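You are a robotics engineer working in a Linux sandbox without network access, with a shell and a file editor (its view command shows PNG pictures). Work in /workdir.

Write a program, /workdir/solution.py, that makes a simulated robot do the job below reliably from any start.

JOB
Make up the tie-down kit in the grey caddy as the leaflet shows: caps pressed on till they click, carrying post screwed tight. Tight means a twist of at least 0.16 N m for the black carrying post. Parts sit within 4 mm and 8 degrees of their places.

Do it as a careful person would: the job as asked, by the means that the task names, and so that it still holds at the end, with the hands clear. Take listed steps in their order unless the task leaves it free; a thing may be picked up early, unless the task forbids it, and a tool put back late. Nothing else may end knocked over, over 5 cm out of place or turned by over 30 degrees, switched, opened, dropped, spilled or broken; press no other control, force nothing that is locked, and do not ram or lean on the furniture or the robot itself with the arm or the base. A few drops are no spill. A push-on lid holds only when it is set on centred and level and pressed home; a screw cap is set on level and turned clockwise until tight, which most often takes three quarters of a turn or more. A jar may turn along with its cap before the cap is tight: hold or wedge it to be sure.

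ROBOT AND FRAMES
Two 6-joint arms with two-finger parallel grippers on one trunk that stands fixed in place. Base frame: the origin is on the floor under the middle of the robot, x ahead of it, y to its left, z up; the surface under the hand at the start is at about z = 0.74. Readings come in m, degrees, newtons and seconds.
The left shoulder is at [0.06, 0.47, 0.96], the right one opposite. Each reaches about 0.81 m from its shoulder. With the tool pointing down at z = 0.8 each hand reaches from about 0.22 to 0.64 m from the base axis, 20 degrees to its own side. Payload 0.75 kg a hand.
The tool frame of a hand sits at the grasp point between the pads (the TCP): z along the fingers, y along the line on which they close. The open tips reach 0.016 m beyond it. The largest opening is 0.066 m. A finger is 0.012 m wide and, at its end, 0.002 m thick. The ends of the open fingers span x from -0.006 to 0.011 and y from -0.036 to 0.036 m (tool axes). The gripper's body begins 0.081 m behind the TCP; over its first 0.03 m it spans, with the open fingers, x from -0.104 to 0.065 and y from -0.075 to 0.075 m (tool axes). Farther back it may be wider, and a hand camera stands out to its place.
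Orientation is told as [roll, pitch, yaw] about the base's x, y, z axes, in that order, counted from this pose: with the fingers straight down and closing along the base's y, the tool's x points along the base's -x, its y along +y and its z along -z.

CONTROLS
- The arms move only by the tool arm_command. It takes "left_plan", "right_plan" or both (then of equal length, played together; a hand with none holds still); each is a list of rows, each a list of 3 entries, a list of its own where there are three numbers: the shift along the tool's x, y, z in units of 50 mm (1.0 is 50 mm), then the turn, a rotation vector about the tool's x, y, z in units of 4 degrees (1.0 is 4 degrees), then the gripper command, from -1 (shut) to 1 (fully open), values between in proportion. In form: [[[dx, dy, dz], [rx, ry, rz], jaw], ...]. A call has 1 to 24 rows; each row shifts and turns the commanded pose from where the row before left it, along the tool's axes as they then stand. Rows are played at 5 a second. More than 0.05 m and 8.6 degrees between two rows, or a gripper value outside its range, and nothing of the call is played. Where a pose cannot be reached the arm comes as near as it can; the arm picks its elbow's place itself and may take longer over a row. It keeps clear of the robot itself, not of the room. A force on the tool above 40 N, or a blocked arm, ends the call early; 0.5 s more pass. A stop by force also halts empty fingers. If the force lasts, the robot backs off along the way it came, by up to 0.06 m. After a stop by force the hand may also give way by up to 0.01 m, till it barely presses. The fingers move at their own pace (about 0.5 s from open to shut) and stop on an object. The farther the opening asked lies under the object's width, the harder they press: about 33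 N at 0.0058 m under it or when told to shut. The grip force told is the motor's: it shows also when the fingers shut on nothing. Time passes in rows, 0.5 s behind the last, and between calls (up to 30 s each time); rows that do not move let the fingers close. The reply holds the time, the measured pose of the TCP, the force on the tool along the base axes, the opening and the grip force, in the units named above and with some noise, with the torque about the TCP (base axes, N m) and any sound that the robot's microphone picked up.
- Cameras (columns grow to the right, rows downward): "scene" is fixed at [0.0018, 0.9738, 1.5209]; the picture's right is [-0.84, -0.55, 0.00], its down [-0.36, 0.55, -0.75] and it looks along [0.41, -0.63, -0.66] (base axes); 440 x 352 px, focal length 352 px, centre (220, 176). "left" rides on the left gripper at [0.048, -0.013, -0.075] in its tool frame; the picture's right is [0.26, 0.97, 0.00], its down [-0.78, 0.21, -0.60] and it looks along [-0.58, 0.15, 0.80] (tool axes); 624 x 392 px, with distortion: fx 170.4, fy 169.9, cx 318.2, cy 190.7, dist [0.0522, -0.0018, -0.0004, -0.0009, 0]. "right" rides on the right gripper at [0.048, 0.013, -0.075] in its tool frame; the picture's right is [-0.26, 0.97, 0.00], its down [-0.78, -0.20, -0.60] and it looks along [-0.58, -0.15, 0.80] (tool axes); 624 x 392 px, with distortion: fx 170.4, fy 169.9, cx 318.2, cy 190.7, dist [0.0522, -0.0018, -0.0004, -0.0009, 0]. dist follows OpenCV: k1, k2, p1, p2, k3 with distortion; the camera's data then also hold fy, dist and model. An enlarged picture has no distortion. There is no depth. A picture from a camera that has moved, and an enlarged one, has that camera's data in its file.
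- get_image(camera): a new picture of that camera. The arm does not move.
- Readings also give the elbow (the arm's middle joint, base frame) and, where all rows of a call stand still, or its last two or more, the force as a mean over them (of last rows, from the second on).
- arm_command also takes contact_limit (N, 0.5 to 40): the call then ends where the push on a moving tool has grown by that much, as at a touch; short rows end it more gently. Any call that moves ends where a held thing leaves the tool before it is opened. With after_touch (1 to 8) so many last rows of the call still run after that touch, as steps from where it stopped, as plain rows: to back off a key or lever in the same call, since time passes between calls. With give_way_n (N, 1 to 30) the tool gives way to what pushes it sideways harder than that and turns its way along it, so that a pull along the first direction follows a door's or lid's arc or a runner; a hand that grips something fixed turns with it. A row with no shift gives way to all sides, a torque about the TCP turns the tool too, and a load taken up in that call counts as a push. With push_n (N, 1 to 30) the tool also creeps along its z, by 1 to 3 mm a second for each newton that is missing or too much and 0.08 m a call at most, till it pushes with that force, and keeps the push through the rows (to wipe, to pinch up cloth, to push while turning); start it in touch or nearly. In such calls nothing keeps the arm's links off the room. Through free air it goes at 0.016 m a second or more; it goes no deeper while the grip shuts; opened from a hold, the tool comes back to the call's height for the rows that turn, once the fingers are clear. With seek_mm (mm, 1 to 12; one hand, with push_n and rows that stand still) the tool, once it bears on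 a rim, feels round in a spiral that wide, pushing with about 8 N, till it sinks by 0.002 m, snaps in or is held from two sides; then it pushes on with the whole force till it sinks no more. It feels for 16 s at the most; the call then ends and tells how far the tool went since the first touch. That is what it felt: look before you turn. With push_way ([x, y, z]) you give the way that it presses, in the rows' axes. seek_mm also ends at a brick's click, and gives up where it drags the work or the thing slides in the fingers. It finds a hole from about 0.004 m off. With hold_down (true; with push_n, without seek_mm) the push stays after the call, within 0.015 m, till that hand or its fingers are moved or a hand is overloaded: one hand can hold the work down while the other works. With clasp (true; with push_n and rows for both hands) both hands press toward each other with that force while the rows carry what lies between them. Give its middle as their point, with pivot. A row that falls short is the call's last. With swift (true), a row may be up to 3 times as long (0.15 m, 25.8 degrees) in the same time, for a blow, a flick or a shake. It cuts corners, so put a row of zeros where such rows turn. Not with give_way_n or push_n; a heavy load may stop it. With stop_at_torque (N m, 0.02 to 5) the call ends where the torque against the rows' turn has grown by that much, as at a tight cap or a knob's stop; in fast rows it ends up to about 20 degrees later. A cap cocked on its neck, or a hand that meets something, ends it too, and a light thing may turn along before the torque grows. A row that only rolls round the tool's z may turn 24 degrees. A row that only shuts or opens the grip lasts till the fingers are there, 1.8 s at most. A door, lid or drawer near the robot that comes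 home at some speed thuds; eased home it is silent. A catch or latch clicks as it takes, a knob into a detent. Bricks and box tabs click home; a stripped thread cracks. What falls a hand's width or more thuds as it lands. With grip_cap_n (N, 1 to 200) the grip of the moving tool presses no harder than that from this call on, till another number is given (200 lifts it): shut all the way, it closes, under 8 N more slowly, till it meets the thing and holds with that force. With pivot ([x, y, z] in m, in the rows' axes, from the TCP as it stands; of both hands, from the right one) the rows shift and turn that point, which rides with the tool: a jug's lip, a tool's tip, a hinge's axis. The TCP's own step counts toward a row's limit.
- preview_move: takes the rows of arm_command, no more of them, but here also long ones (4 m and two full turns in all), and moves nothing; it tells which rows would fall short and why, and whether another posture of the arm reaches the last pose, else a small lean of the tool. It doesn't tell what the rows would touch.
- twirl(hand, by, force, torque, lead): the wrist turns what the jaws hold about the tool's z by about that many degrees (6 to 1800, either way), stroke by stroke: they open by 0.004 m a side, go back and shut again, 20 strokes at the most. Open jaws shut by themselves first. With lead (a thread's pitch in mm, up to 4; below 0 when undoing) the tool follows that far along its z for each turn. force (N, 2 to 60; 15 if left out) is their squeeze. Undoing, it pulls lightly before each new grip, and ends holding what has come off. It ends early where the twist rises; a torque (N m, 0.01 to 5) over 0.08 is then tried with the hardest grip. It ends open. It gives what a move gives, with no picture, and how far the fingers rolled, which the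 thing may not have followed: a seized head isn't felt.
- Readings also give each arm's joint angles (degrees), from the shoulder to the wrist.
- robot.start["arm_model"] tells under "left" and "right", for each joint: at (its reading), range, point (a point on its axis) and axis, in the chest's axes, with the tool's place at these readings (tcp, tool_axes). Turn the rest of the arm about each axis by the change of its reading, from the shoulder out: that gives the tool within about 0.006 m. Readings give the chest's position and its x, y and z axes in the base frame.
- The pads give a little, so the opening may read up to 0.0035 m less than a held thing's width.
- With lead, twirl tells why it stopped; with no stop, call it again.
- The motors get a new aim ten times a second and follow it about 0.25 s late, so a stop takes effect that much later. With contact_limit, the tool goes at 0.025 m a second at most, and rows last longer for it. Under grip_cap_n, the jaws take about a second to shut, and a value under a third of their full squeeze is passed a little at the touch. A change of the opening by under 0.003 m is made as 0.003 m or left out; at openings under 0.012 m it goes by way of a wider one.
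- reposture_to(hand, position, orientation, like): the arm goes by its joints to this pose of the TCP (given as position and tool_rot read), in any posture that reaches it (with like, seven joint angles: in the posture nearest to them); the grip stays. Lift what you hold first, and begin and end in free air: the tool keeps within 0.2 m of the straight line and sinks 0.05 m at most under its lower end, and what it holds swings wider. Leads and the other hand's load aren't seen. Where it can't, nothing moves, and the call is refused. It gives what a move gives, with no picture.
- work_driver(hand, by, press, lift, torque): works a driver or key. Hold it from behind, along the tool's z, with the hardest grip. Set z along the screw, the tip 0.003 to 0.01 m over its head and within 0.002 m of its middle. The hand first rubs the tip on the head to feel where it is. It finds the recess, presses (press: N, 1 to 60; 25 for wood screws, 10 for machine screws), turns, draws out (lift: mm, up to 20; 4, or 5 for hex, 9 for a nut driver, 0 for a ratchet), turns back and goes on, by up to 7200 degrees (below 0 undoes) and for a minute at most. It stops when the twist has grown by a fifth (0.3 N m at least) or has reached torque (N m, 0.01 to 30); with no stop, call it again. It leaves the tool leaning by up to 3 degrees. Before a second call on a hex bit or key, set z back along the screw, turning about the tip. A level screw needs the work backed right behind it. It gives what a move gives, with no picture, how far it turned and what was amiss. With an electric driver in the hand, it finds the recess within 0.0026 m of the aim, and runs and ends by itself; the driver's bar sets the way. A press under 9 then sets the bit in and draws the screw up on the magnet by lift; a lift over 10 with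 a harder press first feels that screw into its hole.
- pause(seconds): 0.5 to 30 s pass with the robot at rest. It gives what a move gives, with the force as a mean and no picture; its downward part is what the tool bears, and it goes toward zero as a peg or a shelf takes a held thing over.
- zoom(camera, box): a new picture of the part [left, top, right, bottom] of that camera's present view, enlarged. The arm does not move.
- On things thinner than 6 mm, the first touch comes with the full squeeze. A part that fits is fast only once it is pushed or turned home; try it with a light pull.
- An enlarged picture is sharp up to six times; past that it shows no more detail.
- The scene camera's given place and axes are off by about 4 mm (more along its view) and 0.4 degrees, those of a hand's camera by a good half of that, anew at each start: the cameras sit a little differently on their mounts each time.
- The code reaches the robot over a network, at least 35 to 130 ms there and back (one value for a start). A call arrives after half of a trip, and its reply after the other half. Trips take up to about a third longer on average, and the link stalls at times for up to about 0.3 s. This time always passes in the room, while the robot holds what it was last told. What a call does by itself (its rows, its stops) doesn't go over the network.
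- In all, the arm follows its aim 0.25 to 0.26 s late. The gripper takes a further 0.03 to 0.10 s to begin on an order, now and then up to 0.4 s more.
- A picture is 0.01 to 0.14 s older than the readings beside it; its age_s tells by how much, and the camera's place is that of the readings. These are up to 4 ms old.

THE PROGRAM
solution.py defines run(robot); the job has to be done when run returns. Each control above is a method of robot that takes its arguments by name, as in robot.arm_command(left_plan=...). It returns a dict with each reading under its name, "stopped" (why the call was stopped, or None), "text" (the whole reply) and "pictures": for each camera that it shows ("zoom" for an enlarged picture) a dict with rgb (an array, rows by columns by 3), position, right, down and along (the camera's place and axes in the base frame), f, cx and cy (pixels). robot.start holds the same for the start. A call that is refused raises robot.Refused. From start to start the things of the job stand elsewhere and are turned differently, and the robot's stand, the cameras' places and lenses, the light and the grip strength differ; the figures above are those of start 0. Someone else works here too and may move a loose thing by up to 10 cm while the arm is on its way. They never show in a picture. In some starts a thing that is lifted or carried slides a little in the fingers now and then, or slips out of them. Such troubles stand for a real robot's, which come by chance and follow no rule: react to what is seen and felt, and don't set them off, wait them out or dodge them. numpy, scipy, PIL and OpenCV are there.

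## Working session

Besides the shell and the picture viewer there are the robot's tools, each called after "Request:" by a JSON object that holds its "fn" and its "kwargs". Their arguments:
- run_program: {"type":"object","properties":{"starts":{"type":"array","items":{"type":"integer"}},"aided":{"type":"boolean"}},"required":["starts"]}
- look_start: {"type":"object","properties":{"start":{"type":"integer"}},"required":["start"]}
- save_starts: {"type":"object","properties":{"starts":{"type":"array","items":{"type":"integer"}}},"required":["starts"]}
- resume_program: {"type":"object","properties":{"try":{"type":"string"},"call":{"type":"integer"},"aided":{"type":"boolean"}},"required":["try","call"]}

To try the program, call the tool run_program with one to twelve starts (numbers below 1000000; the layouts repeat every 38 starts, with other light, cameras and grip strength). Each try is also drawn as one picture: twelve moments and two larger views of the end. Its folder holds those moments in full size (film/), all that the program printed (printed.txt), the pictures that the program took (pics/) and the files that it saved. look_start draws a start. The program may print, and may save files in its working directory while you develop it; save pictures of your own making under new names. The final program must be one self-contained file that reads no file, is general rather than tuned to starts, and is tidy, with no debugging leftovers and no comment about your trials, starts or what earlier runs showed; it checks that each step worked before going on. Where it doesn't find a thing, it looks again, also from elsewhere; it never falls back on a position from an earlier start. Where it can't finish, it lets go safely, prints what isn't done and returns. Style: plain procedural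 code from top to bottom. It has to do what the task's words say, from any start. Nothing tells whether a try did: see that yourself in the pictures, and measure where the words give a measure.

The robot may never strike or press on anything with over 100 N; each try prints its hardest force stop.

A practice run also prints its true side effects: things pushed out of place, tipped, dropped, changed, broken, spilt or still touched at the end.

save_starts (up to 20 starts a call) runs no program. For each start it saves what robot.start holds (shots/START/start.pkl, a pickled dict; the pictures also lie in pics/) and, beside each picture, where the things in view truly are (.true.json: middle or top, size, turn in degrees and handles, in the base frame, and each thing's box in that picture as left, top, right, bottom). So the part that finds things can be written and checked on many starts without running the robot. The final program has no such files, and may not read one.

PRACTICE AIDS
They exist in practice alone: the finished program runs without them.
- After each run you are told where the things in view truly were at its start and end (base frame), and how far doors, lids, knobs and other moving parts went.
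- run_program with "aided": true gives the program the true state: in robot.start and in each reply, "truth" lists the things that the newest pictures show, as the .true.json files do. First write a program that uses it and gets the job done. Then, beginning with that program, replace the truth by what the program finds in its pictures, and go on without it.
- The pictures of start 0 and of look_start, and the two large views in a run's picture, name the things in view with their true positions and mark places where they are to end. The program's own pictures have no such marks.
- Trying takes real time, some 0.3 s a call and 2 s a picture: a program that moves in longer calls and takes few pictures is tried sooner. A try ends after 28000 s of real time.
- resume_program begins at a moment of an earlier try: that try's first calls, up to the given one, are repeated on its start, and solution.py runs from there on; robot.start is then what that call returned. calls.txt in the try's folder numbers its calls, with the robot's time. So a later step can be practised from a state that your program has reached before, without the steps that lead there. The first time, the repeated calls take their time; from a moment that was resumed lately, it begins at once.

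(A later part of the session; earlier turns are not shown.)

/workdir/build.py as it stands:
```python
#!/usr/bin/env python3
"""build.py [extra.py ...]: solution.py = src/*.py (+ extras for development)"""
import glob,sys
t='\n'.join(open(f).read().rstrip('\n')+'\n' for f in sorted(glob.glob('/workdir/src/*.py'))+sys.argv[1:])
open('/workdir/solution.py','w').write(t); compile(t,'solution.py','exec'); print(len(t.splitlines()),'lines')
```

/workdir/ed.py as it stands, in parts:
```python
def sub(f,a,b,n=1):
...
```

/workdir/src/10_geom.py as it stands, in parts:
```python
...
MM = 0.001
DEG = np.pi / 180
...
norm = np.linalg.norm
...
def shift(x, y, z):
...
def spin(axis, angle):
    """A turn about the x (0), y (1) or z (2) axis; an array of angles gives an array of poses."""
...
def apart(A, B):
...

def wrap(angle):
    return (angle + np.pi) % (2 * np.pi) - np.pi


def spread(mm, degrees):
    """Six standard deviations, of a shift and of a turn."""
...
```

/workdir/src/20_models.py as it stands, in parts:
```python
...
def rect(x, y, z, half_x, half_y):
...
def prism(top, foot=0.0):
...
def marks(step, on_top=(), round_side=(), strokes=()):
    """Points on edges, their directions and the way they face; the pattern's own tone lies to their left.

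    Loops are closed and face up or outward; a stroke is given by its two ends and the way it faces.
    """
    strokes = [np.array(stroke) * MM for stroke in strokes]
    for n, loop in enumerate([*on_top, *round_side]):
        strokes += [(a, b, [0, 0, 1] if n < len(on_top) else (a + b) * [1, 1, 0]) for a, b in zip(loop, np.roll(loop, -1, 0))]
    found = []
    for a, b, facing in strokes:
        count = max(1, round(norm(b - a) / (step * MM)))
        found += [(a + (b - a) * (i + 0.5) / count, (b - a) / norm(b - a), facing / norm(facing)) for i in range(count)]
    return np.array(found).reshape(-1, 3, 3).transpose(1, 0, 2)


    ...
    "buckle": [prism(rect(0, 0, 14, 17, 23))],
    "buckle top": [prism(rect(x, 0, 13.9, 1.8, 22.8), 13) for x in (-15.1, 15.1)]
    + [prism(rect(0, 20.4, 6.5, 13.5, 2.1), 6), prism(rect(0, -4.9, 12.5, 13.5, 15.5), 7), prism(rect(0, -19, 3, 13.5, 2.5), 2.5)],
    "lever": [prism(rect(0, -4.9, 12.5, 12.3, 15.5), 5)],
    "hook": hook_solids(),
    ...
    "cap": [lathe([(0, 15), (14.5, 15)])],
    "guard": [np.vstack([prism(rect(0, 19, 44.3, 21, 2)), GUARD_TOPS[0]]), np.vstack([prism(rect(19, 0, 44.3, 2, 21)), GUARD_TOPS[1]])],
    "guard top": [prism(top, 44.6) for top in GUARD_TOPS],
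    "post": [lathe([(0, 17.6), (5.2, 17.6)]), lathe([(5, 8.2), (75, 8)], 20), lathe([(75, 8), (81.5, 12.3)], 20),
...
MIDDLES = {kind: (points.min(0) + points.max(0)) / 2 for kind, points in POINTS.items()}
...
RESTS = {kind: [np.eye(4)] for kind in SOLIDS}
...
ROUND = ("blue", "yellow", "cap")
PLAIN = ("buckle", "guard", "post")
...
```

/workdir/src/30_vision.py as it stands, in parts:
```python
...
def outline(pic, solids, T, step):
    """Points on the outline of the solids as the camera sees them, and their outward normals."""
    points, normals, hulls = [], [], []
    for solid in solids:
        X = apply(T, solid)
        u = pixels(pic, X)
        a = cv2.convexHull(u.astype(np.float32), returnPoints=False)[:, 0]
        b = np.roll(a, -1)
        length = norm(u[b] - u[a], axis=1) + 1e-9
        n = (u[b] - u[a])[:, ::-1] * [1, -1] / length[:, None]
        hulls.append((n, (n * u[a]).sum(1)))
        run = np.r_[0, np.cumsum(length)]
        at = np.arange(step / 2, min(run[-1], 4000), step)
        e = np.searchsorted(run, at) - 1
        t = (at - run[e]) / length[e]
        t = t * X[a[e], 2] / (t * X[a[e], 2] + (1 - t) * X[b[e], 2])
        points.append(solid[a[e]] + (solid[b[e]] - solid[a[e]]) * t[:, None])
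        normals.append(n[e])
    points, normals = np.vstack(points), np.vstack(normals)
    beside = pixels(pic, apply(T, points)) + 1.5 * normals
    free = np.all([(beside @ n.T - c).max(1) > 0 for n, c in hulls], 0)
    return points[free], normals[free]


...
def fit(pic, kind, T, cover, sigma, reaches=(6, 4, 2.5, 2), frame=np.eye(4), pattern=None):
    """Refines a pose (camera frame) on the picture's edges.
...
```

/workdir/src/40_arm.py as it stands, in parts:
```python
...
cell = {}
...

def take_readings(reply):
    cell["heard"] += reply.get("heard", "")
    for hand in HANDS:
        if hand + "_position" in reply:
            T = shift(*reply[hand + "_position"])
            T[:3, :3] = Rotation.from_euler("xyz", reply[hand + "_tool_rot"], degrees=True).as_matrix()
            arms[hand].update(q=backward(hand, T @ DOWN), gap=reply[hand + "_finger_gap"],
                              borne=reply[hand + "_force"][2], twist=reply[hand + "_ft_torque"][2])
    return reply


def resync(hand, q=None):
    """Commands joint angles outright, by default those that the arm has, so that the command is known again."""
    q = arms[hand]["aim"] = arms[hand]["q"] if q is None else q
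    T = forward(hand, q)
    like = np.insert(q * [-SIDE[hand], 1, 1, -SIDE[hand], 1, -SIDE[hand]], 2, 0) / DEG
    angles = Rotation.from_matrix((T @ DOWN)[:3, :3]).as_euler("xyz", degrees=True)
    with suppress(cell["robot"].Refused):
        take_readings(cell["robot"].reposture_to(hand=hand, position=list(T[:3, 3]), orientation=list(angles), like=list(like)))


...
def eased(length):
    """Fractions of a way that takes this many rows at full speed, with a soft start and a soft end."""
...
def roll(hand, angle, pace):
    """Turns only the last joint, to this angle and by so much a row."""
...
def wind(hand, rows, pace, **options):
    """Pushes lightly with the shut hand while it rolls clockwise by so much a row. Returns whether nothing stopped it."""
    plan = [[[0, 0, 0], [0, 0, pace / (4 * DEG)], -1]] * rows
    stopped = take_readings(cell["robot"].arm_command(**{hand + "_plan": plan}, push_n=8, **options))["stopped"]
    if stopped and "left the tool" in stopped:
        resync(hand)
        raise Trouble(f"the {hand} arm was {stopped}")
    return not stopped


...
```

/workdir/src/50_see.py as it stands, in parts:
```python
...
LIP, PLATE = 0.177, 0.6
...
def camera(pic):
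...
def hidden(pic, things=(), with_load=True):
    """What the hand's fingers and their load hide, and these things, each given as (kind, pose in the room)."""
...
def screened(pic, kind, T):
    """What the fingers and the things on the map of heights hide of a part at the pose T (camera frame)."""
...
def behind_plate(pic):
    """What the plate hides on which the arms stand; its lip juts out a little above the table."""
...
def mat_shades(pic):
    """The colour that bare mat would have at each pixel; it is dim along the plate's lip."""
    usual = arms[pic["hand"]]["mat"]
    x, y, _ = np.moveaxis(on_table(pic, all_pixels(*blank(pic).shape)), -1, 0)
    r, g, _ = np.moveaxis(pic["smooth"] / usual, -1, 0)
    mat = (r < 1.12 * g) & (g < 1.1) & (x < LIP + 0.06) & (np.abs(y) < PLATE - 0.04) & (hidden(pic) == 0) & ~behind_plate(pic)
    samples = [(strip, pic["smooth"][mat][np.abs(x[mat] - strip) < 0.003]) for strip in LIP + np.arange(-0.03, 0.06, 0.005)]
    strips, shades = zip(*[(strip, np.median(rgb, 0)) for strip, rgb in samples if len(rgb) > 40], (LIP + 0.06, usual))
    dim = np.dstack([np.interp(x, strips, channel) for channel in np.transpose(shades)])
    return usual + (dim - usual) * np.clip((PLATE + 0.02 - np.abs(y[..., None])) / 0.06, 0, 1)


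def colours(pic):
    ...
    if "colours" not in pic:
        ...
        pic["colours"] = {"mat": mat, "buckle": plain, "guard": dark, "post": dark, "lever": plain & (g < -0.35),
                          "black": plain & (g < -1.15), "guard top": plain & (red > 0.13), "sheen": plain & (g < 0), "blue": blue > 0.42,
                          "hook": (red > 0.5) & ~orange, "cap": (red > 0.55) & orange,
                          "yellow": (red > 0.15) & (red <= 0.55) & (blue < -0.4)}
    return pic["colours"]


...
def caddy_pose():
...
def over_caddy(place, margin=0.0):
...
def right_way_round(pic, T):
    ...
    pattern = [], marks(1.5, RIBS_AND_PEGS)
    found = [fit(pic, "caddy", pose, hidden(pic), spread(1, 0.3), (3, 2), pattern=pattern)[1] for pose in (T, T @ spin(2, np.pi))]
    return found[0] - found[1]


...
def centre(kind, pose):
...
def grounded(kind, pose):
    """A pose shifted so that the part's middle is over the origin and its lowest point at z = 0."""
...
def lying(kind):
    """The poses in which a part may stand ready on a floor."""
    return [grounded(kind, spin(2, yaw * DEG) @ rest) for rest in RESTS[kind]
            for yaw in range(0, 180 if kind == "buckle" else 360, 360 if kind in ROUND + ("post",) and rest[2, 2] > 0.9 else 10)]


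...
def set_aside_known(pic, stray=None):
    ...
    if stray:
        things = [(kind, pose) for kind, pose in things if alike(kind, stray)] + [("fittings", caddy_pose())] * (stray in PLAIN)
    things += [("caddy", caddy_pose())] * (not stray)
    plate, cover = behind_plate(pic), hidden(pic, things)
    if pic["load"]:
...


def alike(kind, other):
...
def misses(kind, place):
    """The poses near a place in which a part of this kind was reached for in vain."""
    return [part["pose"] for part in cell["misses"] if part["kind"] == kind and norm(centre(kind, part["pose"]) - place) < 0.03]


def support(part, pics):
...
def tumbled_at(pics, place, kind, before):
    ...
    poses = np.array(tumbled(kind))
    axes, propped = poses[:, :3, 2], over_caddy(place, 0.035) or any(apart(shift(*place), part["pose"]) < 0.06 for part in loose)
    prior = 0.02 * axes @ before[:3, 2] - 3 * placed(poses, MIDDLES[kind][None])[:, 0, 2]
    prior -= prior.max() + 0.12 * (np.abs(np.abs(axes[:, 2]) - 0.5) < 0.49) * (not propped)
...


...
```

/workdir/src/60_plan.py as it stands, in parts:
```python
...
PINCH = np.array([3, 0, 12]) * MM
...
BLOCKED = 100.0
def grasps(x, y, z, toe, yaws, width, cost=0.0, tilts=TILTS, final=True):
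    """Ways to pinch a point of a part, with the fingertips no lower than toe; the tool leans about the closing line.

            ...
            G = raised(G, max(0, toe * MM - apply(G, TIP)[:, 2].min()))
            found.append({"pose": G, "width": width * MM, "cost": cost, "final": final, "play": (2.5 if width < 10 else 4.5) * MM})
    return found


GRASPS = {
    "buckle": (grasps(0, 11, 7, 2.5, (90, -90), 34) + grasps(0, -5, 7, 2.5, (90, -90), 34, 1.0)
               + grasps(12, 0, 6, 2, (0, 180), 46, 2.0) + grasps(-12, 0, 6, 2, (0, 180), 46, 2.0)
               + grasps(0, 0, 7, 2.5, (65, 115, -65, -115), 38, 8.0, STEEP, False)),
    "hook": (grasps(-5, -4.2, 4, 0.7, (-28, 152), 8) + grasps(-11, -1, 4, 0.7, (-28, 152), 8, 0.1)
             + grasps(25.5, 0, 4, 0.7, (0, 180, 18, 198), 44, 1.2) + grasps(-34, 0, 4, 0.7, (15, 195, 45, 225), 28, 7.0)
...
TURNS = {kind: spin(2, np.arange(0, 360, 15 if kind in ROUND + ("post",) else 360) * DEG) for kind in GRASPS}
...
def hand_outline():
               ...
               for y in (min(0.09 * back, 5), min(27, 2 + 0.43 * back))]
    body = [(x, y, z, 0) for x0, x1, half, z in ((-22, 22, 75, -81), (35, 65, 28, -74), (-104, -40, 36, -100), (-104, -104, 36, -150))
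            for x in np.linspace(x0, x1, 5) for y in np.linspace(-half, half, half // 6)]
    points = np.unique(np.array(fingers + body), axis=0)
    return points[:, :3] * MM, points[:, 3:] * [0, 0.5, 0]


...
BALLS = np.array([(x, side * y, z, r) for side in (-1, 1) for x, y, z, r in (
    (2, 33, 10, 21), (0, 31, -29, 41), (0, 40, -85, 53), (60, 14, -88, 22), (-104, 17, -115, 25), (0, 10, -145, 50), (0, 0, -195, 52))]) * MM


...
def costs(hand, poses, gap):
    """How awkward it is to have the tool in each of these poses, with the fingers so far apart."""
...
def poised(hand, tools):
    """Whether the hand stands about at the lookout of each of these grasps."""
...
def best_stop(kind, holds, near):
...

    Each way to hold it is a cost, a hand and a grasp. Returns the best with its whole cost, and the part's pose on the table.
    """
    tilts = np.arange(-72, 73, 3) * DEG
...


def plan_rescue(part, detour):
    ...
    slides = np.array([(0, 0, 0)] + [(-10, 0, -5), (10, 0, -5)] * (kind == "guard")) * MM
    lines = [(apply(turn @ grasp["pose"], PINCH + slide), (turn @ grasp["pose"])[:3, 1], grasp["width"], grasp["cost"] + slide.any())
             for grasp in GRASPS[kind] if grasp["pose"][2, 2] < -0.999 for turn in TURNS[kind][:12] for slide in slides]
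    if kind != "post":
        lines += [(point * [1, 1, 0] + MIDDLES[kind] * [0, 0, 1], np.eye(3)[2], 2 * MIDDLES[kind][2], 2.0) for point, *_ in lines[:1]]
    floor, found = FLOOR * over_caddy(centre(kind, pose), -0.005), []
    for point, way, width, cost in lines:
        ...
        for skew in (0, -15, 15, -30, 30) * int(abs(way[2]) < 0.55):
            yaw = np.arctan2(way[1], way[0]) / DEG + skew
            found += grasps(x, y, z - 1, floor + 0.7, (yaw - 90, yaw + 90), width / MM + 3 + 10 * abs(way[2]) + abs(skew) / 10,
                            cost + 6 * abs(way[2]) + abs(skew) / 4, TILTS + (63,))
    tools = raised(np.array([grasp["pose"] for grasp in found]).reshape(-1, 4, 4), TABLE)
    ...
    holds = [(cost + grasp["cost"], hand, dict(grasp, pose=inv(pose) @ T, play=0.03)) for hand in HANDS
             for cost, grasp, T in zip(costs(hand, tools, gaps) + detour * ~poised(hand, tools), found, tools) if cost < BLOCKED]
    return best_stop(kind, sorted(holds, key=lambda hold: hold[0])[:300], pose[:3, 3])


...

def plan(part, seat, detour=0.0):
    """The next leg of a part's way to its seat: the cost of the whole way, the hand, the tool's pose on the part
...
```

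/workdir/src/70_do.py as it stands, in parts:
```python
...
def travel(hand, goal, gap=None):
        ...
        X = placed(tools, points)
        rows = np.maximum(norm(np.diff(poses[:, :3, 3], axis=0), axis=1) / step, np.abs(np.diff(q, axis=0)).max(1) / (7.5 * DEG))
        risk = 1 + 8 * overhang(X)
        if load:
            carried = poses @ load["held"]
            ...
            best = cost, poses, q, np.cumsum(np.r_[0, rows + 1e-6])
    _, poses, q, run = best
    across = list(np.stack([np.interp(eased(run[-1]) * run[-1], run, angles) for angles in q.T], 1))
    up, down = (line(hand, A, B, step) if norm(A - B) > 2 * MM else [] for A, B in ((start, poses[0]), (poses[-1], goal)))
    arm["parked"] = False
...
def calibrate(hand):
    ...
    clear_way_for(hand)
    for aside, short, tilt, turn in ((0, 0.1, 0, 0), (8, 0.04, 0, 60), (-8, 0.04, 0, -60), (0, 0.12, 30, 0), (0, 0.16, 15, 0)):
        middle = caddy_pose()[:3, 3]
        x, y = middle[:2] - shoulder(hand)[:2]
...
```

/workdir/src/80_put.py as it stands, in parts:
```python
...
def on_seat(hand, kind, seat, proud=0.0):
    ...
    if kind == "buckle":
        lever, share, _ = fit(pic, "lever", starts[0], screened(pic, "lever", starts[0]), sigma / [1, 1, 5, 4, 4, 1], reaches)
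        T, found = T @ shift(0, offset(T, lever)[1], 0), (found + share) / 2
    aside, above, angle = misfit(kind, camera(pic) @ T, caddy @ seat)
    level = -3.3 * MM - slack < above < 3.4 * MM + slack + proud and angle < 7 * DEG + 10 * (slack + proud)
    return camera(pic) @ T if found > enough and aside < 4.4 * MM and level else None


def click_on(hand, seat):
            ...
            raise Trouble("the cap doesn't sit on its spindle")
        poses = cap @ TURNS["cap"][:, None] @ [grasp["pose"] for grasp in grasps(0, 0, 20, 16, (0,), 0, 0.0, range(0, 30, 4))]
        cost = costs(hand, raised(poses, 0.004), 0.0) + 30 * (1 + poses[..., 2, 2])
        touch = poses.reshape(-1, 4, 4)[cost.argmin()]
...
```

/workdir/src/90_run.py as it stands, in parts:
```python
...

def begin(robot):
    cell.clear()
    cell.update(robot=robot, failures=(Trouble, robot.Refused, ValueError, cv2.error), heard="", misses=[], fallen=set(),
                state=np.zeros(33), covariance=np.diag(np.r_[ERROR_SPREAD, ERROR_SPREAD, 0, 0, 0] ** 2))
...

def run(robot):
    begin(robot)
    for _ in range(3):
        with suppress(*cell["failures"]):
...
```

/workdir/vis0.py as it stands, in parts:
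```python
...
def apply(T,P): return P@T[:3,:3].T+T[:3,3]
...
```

```bash
cd /workdir; cp -r src src_bak11; cat > e1.py <<'EOF'
from ed import *
sub('10','''def wrap(angle):
    return (angle + np.pi) % (2 * np.pi) - np.pi


''','')
sub('20','''        strokes += [(a, b, [0, 0, 1] if n < len(on_top) else (a + b) * [1, 1, 0]) for a, b in zip(loop, np.roll(loop, -1, 0))]
''','''        strokes += [(a, b, [0, 0, 1] if n < len(on_top) else (a + b) * [1, 1, 0])
                    for a, b in zip(loop, np.roll(loop, -1, 0))]
''')
sub('20','''    "buckle top": [prism(rect(x, 0, 13.9, 1.8, 22.8), 13) for x in (-15.1, 15.1)]
    + [prism(rect(0, 20.4, 6.5, 13.5, 2.1), 6), prism(rect(0, -4.9, 12.5, 13.5, 15.5), 7), prism(rect(0, -19, 3, 13.5, 2.5), 2.5)],
''','''    "buckle top": [prism(rect(-15.1, 0, 13.9, 1.8, 22.8), 13), prism(rect(15.1, 0, 13.9, 1.8, 22.8), 13),
                   prism(rect(0, 20.4, 6.5, 13.5, 2.1), 6), prism(rect(0, -4.9, 12.5, 13.5, 15.5), 7),
                   prism(rect(0, -19, 3, 13.5, 2.5), 2.5)],
''')
sub('20','''GUARD_TOPS[0]]), np.vstack(''','''GUARD_TOPS[0]]),
              np.vstack(''')
sub('30','''        run = np.r_[0, np.cumsum(length)]
        at = np.arange(step / 2, min(run[-1], 4000), step)
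        e = np.searchsorted(run, at) - 1
        t = (at - run[e]) / length[e]
''','''        way = np.r_[0, np.cumsum(length)]
        at = np.arange(step / 2, min(way[-1], 4000), step)
        e = np.searchsorted(way, at) - 1
        t = (at - way[e]) / length[e]
''')
sub('40','''        take_readings(cell["robot"].reposture_to(hand=hand, position=list(T[:3, 3]), orientation=list(angles), like=list(like)))
''','''        reply = cell["robot"].reposture_to(hand=hand, position=list(T[:3, 3]), orientation=list(angles), like=list(like))
        take_readings(reply)
''')
sub('40','''    plan = [[[0, 0, 0], [0, 0, pace / (4 * DEG)], -1]] * rows
    stopped = take_readings(cell["robot"].arm_command(**{hand + "_plan": plan}, push_n=8, **options))["stopped"]
''','''    row = [[0, 0, 0], [0, 0, pace / (4 * DEG)], -1]
    stopped = take_readings(cell["robot"].arm_command(**{hand + "_plan": [row] * rows}, push_n=8, **options))["stopped"]
''')
sub('40','''def take_readings(reply):
''','''def take_readings(reply):
    """Notes the sounds and each arm's readings in a reply, and passes it on."""
''')
sub('50','''    mat = (r < 1.12 * g) & (g < 1.1) & (x < LIP + 0.06) & (np.abs(y) < PLATE - 0.04) & (hidden(pic) == 0) & ~behind_plate(pic)
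''','''    mat = (r < 1.12 * g) & (g < 1.1) & (x < LIP + 0.06) & (np.abs(y) < PLATE - 0.04)
    mat &= (hidden(pic) == 0) & ~behind_plate(pic)
''')
sub('50','''"sheen": plain & (g < 0), "blue": blue > 0.42,
                          "hook": (red > 0.5) & ~orange, "cap": (red > 0.55) & orange,
                          "yellow": (red > 0.15) & (red <= 0.55) & (blue < -0.4)}''','''"sheen": plain & (g < 0),
                          "hook": (red > 0.5) & ~orange, "cap": (red > 0.55) & orange, "blue": blue > 0.42,
                          "yellow": (red > 0.15) & (red <= 0.55) & (blue < -0.4)}''')
sub('50','''    found = [fit(pic, "caddy", pose, hidden(pic), spread(1, 0.3), (3, 2), pattern=pattern)[1] for pose in (T, T @ spin(2, np.pi))]
''','''    found = [fit(pic, "caddy", pose, hidden(pic), spread(1, 0.3), (3, 2), pattern=pattern)[1]
             for pose in (T, T @ spin(2, np.pi))]
''')
sub('50','''    return [grounded(kind, spin(2, yaw * DEG) @ rest) for rest in RESTS[kind]
            for yaw in range(0, 180 if kind == "buckle" else 360, 360 if kind in ROUND + ("post",) and rest[2, 2] > 0.9 else 10)]
''','''    whole = 180 if kind == "buckle" else 360
    return [grounded(kind, spin(2, yaw * DEG) @ rest) for rest in RESTS[kind]
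            for yaw in range(0, whole, 360 if kind in ROUND + ("post",) and rest[2, 2] > 0.9 else 10)]
''')
sub('50','''        things = [(kind, pose) for kind, pose in things if alike(kind, stray)] + [("fittings", caddy_pose())] * (stray in PLAIN)
''','''        things = [(kind, pose) for kind, pose in things if alike(kind, stray)]
        things += [("fittings", caddy_pose())] * (stray in PLAIN)
''')
sub('50','''    return [part["pose"] for part in cell["misses"] if part["kind"] == kind and norm(centre(kind, part["pose"]) - place) < 0.03]
''','''    return [part["pose"] for part in cell["misses"]
            if part["kind"] == kind and norm(centre(kind, part["pose"]) - place) < 0.03]
''')
sub('50','''    axes, propped = poses[:, :3, 2], over_caddy(place, 0.035) or any(apart(shift(*place), part["pose"]) < 0.06 for part in loose)
''','''    axes = poses[:, :3, 2]
    propped = over_caddy(place, 0.035) or any(apart(shift(*place), part["pose"]) < 0.06 for part in loose)
''')
sub('60','''            found.append({"pose": G, "width": width * MM, "cost": cost, "final": final, "play": (2.5 if width < 10 else 4.5) * MM})
''','''            play = 2.5 if width < 10 else 4.5
            found.append({"pose": G, "width": width * MM, "cost": cost, "final": final, "play": play * MM})
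''')
sub('60','''    body = [(x, y, z, 0) for x0, x1, half, z in ((-22, 22, 75, -81), (35, 65, 28, -74), (-104, -40, 36, -100), (-104, -104, 36, -150))
''','''    body = [(x, y, z, 0)
            for x0, x1, half, z in ((-22, 22, 75, -81), (35, 65, 28, -74), (-104, -40, 36, -100), (-104, -104, 36, -150))
''')
sub('60','''(60, 14, -88, 22), (-104, 17, -115, 25), (0, 10''','''(60, 14, -88, 22),
    (-104, 17, -115, 25), (0, 10''')
sub('60','''    Each way to hold it is a cost, a hand and a grasp. Returns the best with its whole cost, and the part's pose on the table.
''','''    Each way to hold it is a cost, a hand and a grasp. Returns the best, with its whole cost and the pose on the table.
''')
sub('60','''    lines = [(apply(turn @ grasp["pose"], PINCH + slide), (turn @ grasp["pose"])[:3, 1], grasp["width"], grasp["cost"] + slide.any())
             for grasp in GRASPS[kind] if grasp["pose"][2, 2] < -0.999 for turn in TURNS[kind][:12] for slide in slides]
''','''    lines = [(apply(G, PINCH + slide), G[:3, 1], grasp["width"], grasp["cost"] + slide.any()) for grasp in GRASPS[kind]
             if grasp["pose"][2, 2] < -0.999 for G in TURNS[kind][:12] @ grasp["pose"] for slide in slides]
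''')
sub('60','''        lines += [(point * [1, 1, 0] + MIDDLES[kind] * [0, 0, 1], np.eye(3)[2], 2 * MIDDLES[kind][2], 2.0) for point, *_ in lines[:1]]
''','''        lines.append((np.r_[lines[0][0][:2], MIDDLES[kind][2]], np.eye(3)[2], 2 * MIDDLES[kind][2], 2.0))
''')
sub('60','''            yaw = np.arctan2(way[1], way[0]) / DEG + skew
            found += grasps(x, y, z - 1, floor + 0.7, (yaw - 90, yaw + 90), width / MM + 3 + 10 * abs(way[2]) + abs(skew) / 10,
''','''            yaw, span = np.arctan2(way[1], way[0]) / DEG + skew, width / MM + 3 + 10 * abs(way[2]) + abs(skew) / 10
            found += grasps(x, y, z - 1, floor + 0.7, (yaw - 90, yaw + 90), span,
''')
sub('60','''             for cost, grasp, T in zip(costs(hand, tools, gaps) + detour * ~poised(hand, tools), found, tools) if cost < BLOCKED]
''','''             for cost, grasp, T in zip(costs(hand, tools, gaps) + detour * ~poised(hand, tools), found, tools)
             if cost < BLOCKED]
''')
s=open('src/60_plan.py').read(); i=s.index('def plan(part'); import re
body=s[i:]; body=re.sub(r'\btake\b(?= =|\.min| \+)','at_part',body); body=re.sub(r'\bfinish\b','at_seat',body)
open('src/60_plan.py','w').write(s[:i]+body)
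sub('70','''        rows = np.maximum(norm(np.diff(poses[:, :3, 3], axis=0), axis=1) / step, np.abs(np.diff(q, axis=0)).max(1) / (7.5 * DEG))
''','''        rows = np.maximum(norm(np.diff(poses[:, :3, 3], axis=0), axis=1) / step,
                          np.abs(np.diff(q, axis=0)).max(1) / (7.5 * DEG))
''')
sub('70','''    _, poses, q, run = best
    across = list(np.stack([np.interp(eased(run[-1]) * run[-1], run, angles) for angles in q.T], 1))
''','''    _, poses, q, times = best
    across = list(np.stack([np.interp(eased(times[-1]) * times[-1], times, angles) for angles in q.T], 1))
''')
sub('70','''    for aside, short, tilt, turn in ((0, 0.1, 0, 0), (8, 0.04, 0, 60), (-8, 0.04, 0, -60), (0, 0.12, 30, 0), (0, 0.16, 15, 0)):
''','''    views = (0, 0.1, 0, 0), (8, 0.04, 0, 60), (-8, 0.04, 0, -60), (0, 0.12, 30, 0), (0, 0.16, 15, 0)
    for aside, short, tilt, turn in views:
''')
sub('80','''        lever, share, _ = fit(pic, "lever", starts[0], screened(pic, "lever", starts[0]), sigma / [1, 1, 5, 4, 4, 1], reaches)
''','''        level = sigma / [1, 1, 5, 4, 4, 1]
        lever, share, _ = fit(pic, "lever", starts[0], screened(pic, "lever", starts[0]), level, reaches)
''')
sub('80','''    level = -3.3 * MM - slack < above < 3.4 * MM + slack + proud and angle < 7 * DEG + 10 * (slack + proud)
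    return camera(pic) @ T if found > enough and aside < 4.4 * MM and level else None
''','''    down = -3.3 * MM - slack < above < 3.4 * MM + slack + proud and angle < 7 * DEG + 10 * (slack + proud)
    return camera(pic) @ T if found > enough and aside < 4.4 * MM and down else None
''')
sub('80','''        poses = cap @ TURNS["cap"][:, None] @ [grasp["pose"] for grasp in grasps(0, 0, 20, 16, (0,), 0, 0.0, range(0, 30, 4))]
''','''        leans = [grasp["pose"] for grasp in grasps(0, 0, 20, 16, (0,), 0, 0.0, range(0, 30, 4))]
        poses = cap @ TURNS["cap"][:, None] @ leans
''')
sub('90','''def begin(robot):
''','''def begin(robot):
    """Sets up what is known at the start, and lifts both hands."""
''')
sub('90','''def run(robot):
''','''def run(robot):
    """Looks the table over, does the leaflet's steps in their order, and takes the hands clear."""
''')
EOF
PYTHONPATH=. python3 e1.py; python3 build.py; python3 lint.py; awk 'length>125{print FILENAME":"FNR": "length}' src/*.py; sed -n '/^def plan(part/,$p' src/60_plan.py; head -5 vl.py; sed -i '1a wrap=lambda a:(a+np.pi)%(2*np.pi)-np.pi' off.py; head -3 off.py | cut -c1-100; (ulimit -v 3000000; timeout 550 python3 t89.py | head -4)
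```

```text
2222 lines
unused top ['run']
no doc []
def plan(part, seat, detour=0.0):
    """The next leg of a part's way to its seat: the cost of the whole way, the hand, the tool's pose on the part
    and the part's pose on the table at the end of this leg (None where it goes straight to its seat)."""
    kind = part["kind"]
    draw_heights(skip=part)
    if part["stray"]:
        return plan_rescue(part, detour)
    at_part = grasp_costs(kind, [part["pose"]], wide_gap, detour)[0]
    at_seat = grasp_costs(kind, [caddy_pose() @ seat], easy_gap)[0].min(-1)
    at_seat[:, [not grasp["final"] for grasp in GRASPS[kind]]] = BLOCKED
    onward, stop = at_seat, None
    if (at_part.min(-1) + at_seat).min() > 3:
        yaws = np.arange(0, 360, 360 if kind in ROUND else 20) * DEG
        stops = [flat(x, y, TABLE, yaw) @ rest for x, y in free_spots() for rest in RESTS[kind]
                 for yaw in (yaws[:1] if kind == "post" and rest[2, 2] > 0.9 else yaws)]
        if stops:
            there = grasp_costs(kind, stops, wide_gap).min(-1)
            via = np.full_like(at_seat, BLOCKED)
            for _ in range(2):
                ways = there + (there + np.minimum(at_seat, via)).min((1, 2), keepdims=True) + 2.5
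                via = ways.min(0)
            if (at_part.min(-1) + via).min() < (at_part.min(-1) + at_seat).min():
                onward, stop = via, ways.argmin(0)
    total = at_part + onward[..., None]
    if at_seat.min() >= BLOCKED:
        raise Trouble(f"the {kind}'s seat is out of reach")
    if total.min() >= BLOCKED:
        rescue, under_lip = plan_rescue(part, detour), centre(kind, part["pose"])[0] < LIP + 0.04
        return rescue if kind in ("guard", "post") or rescue[0] < BLOCKED and not under_lip else plan_drag(part, detour)
    return total.min(), *chosen(kind, total), None if stop is None else stops[stop.flat[total.min(-1).argmin()]]
# vl.py run calls...   : overlay of the fits of these calls
import sys
exec(open('/workdir/dev.py').read())
import json
def loadL(run):
exec(open('/workdir/vl.py').read().split("if __name__")[0])
wrap=lambda a:(a+np.pi)%(2*np.pi)-np.pi
import copy,functools,time
1297 cost 33.7 left w 0.048 r before 1.00 after -0.19 tilts 56.000000000000014 44.99999999999998 [0.32 0.35 0.77]
    wall down r -0.71 cost 3.9 left 0.007000000000000001 lean 0
    wall down r -0.71 cost 4.4 left 0.007000000000000001 lean 2
    wall down r -0.71 cost 4.4 left 0.007000000000000001 lean 1
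```

```bash
cd /workdir; python3 build.py x/log.py; df -h . | tail -1; du -sh runs
```

```text
2311 lines
/dev/vda        252G  4.7G   77G   6% /
3.0G	runs
```

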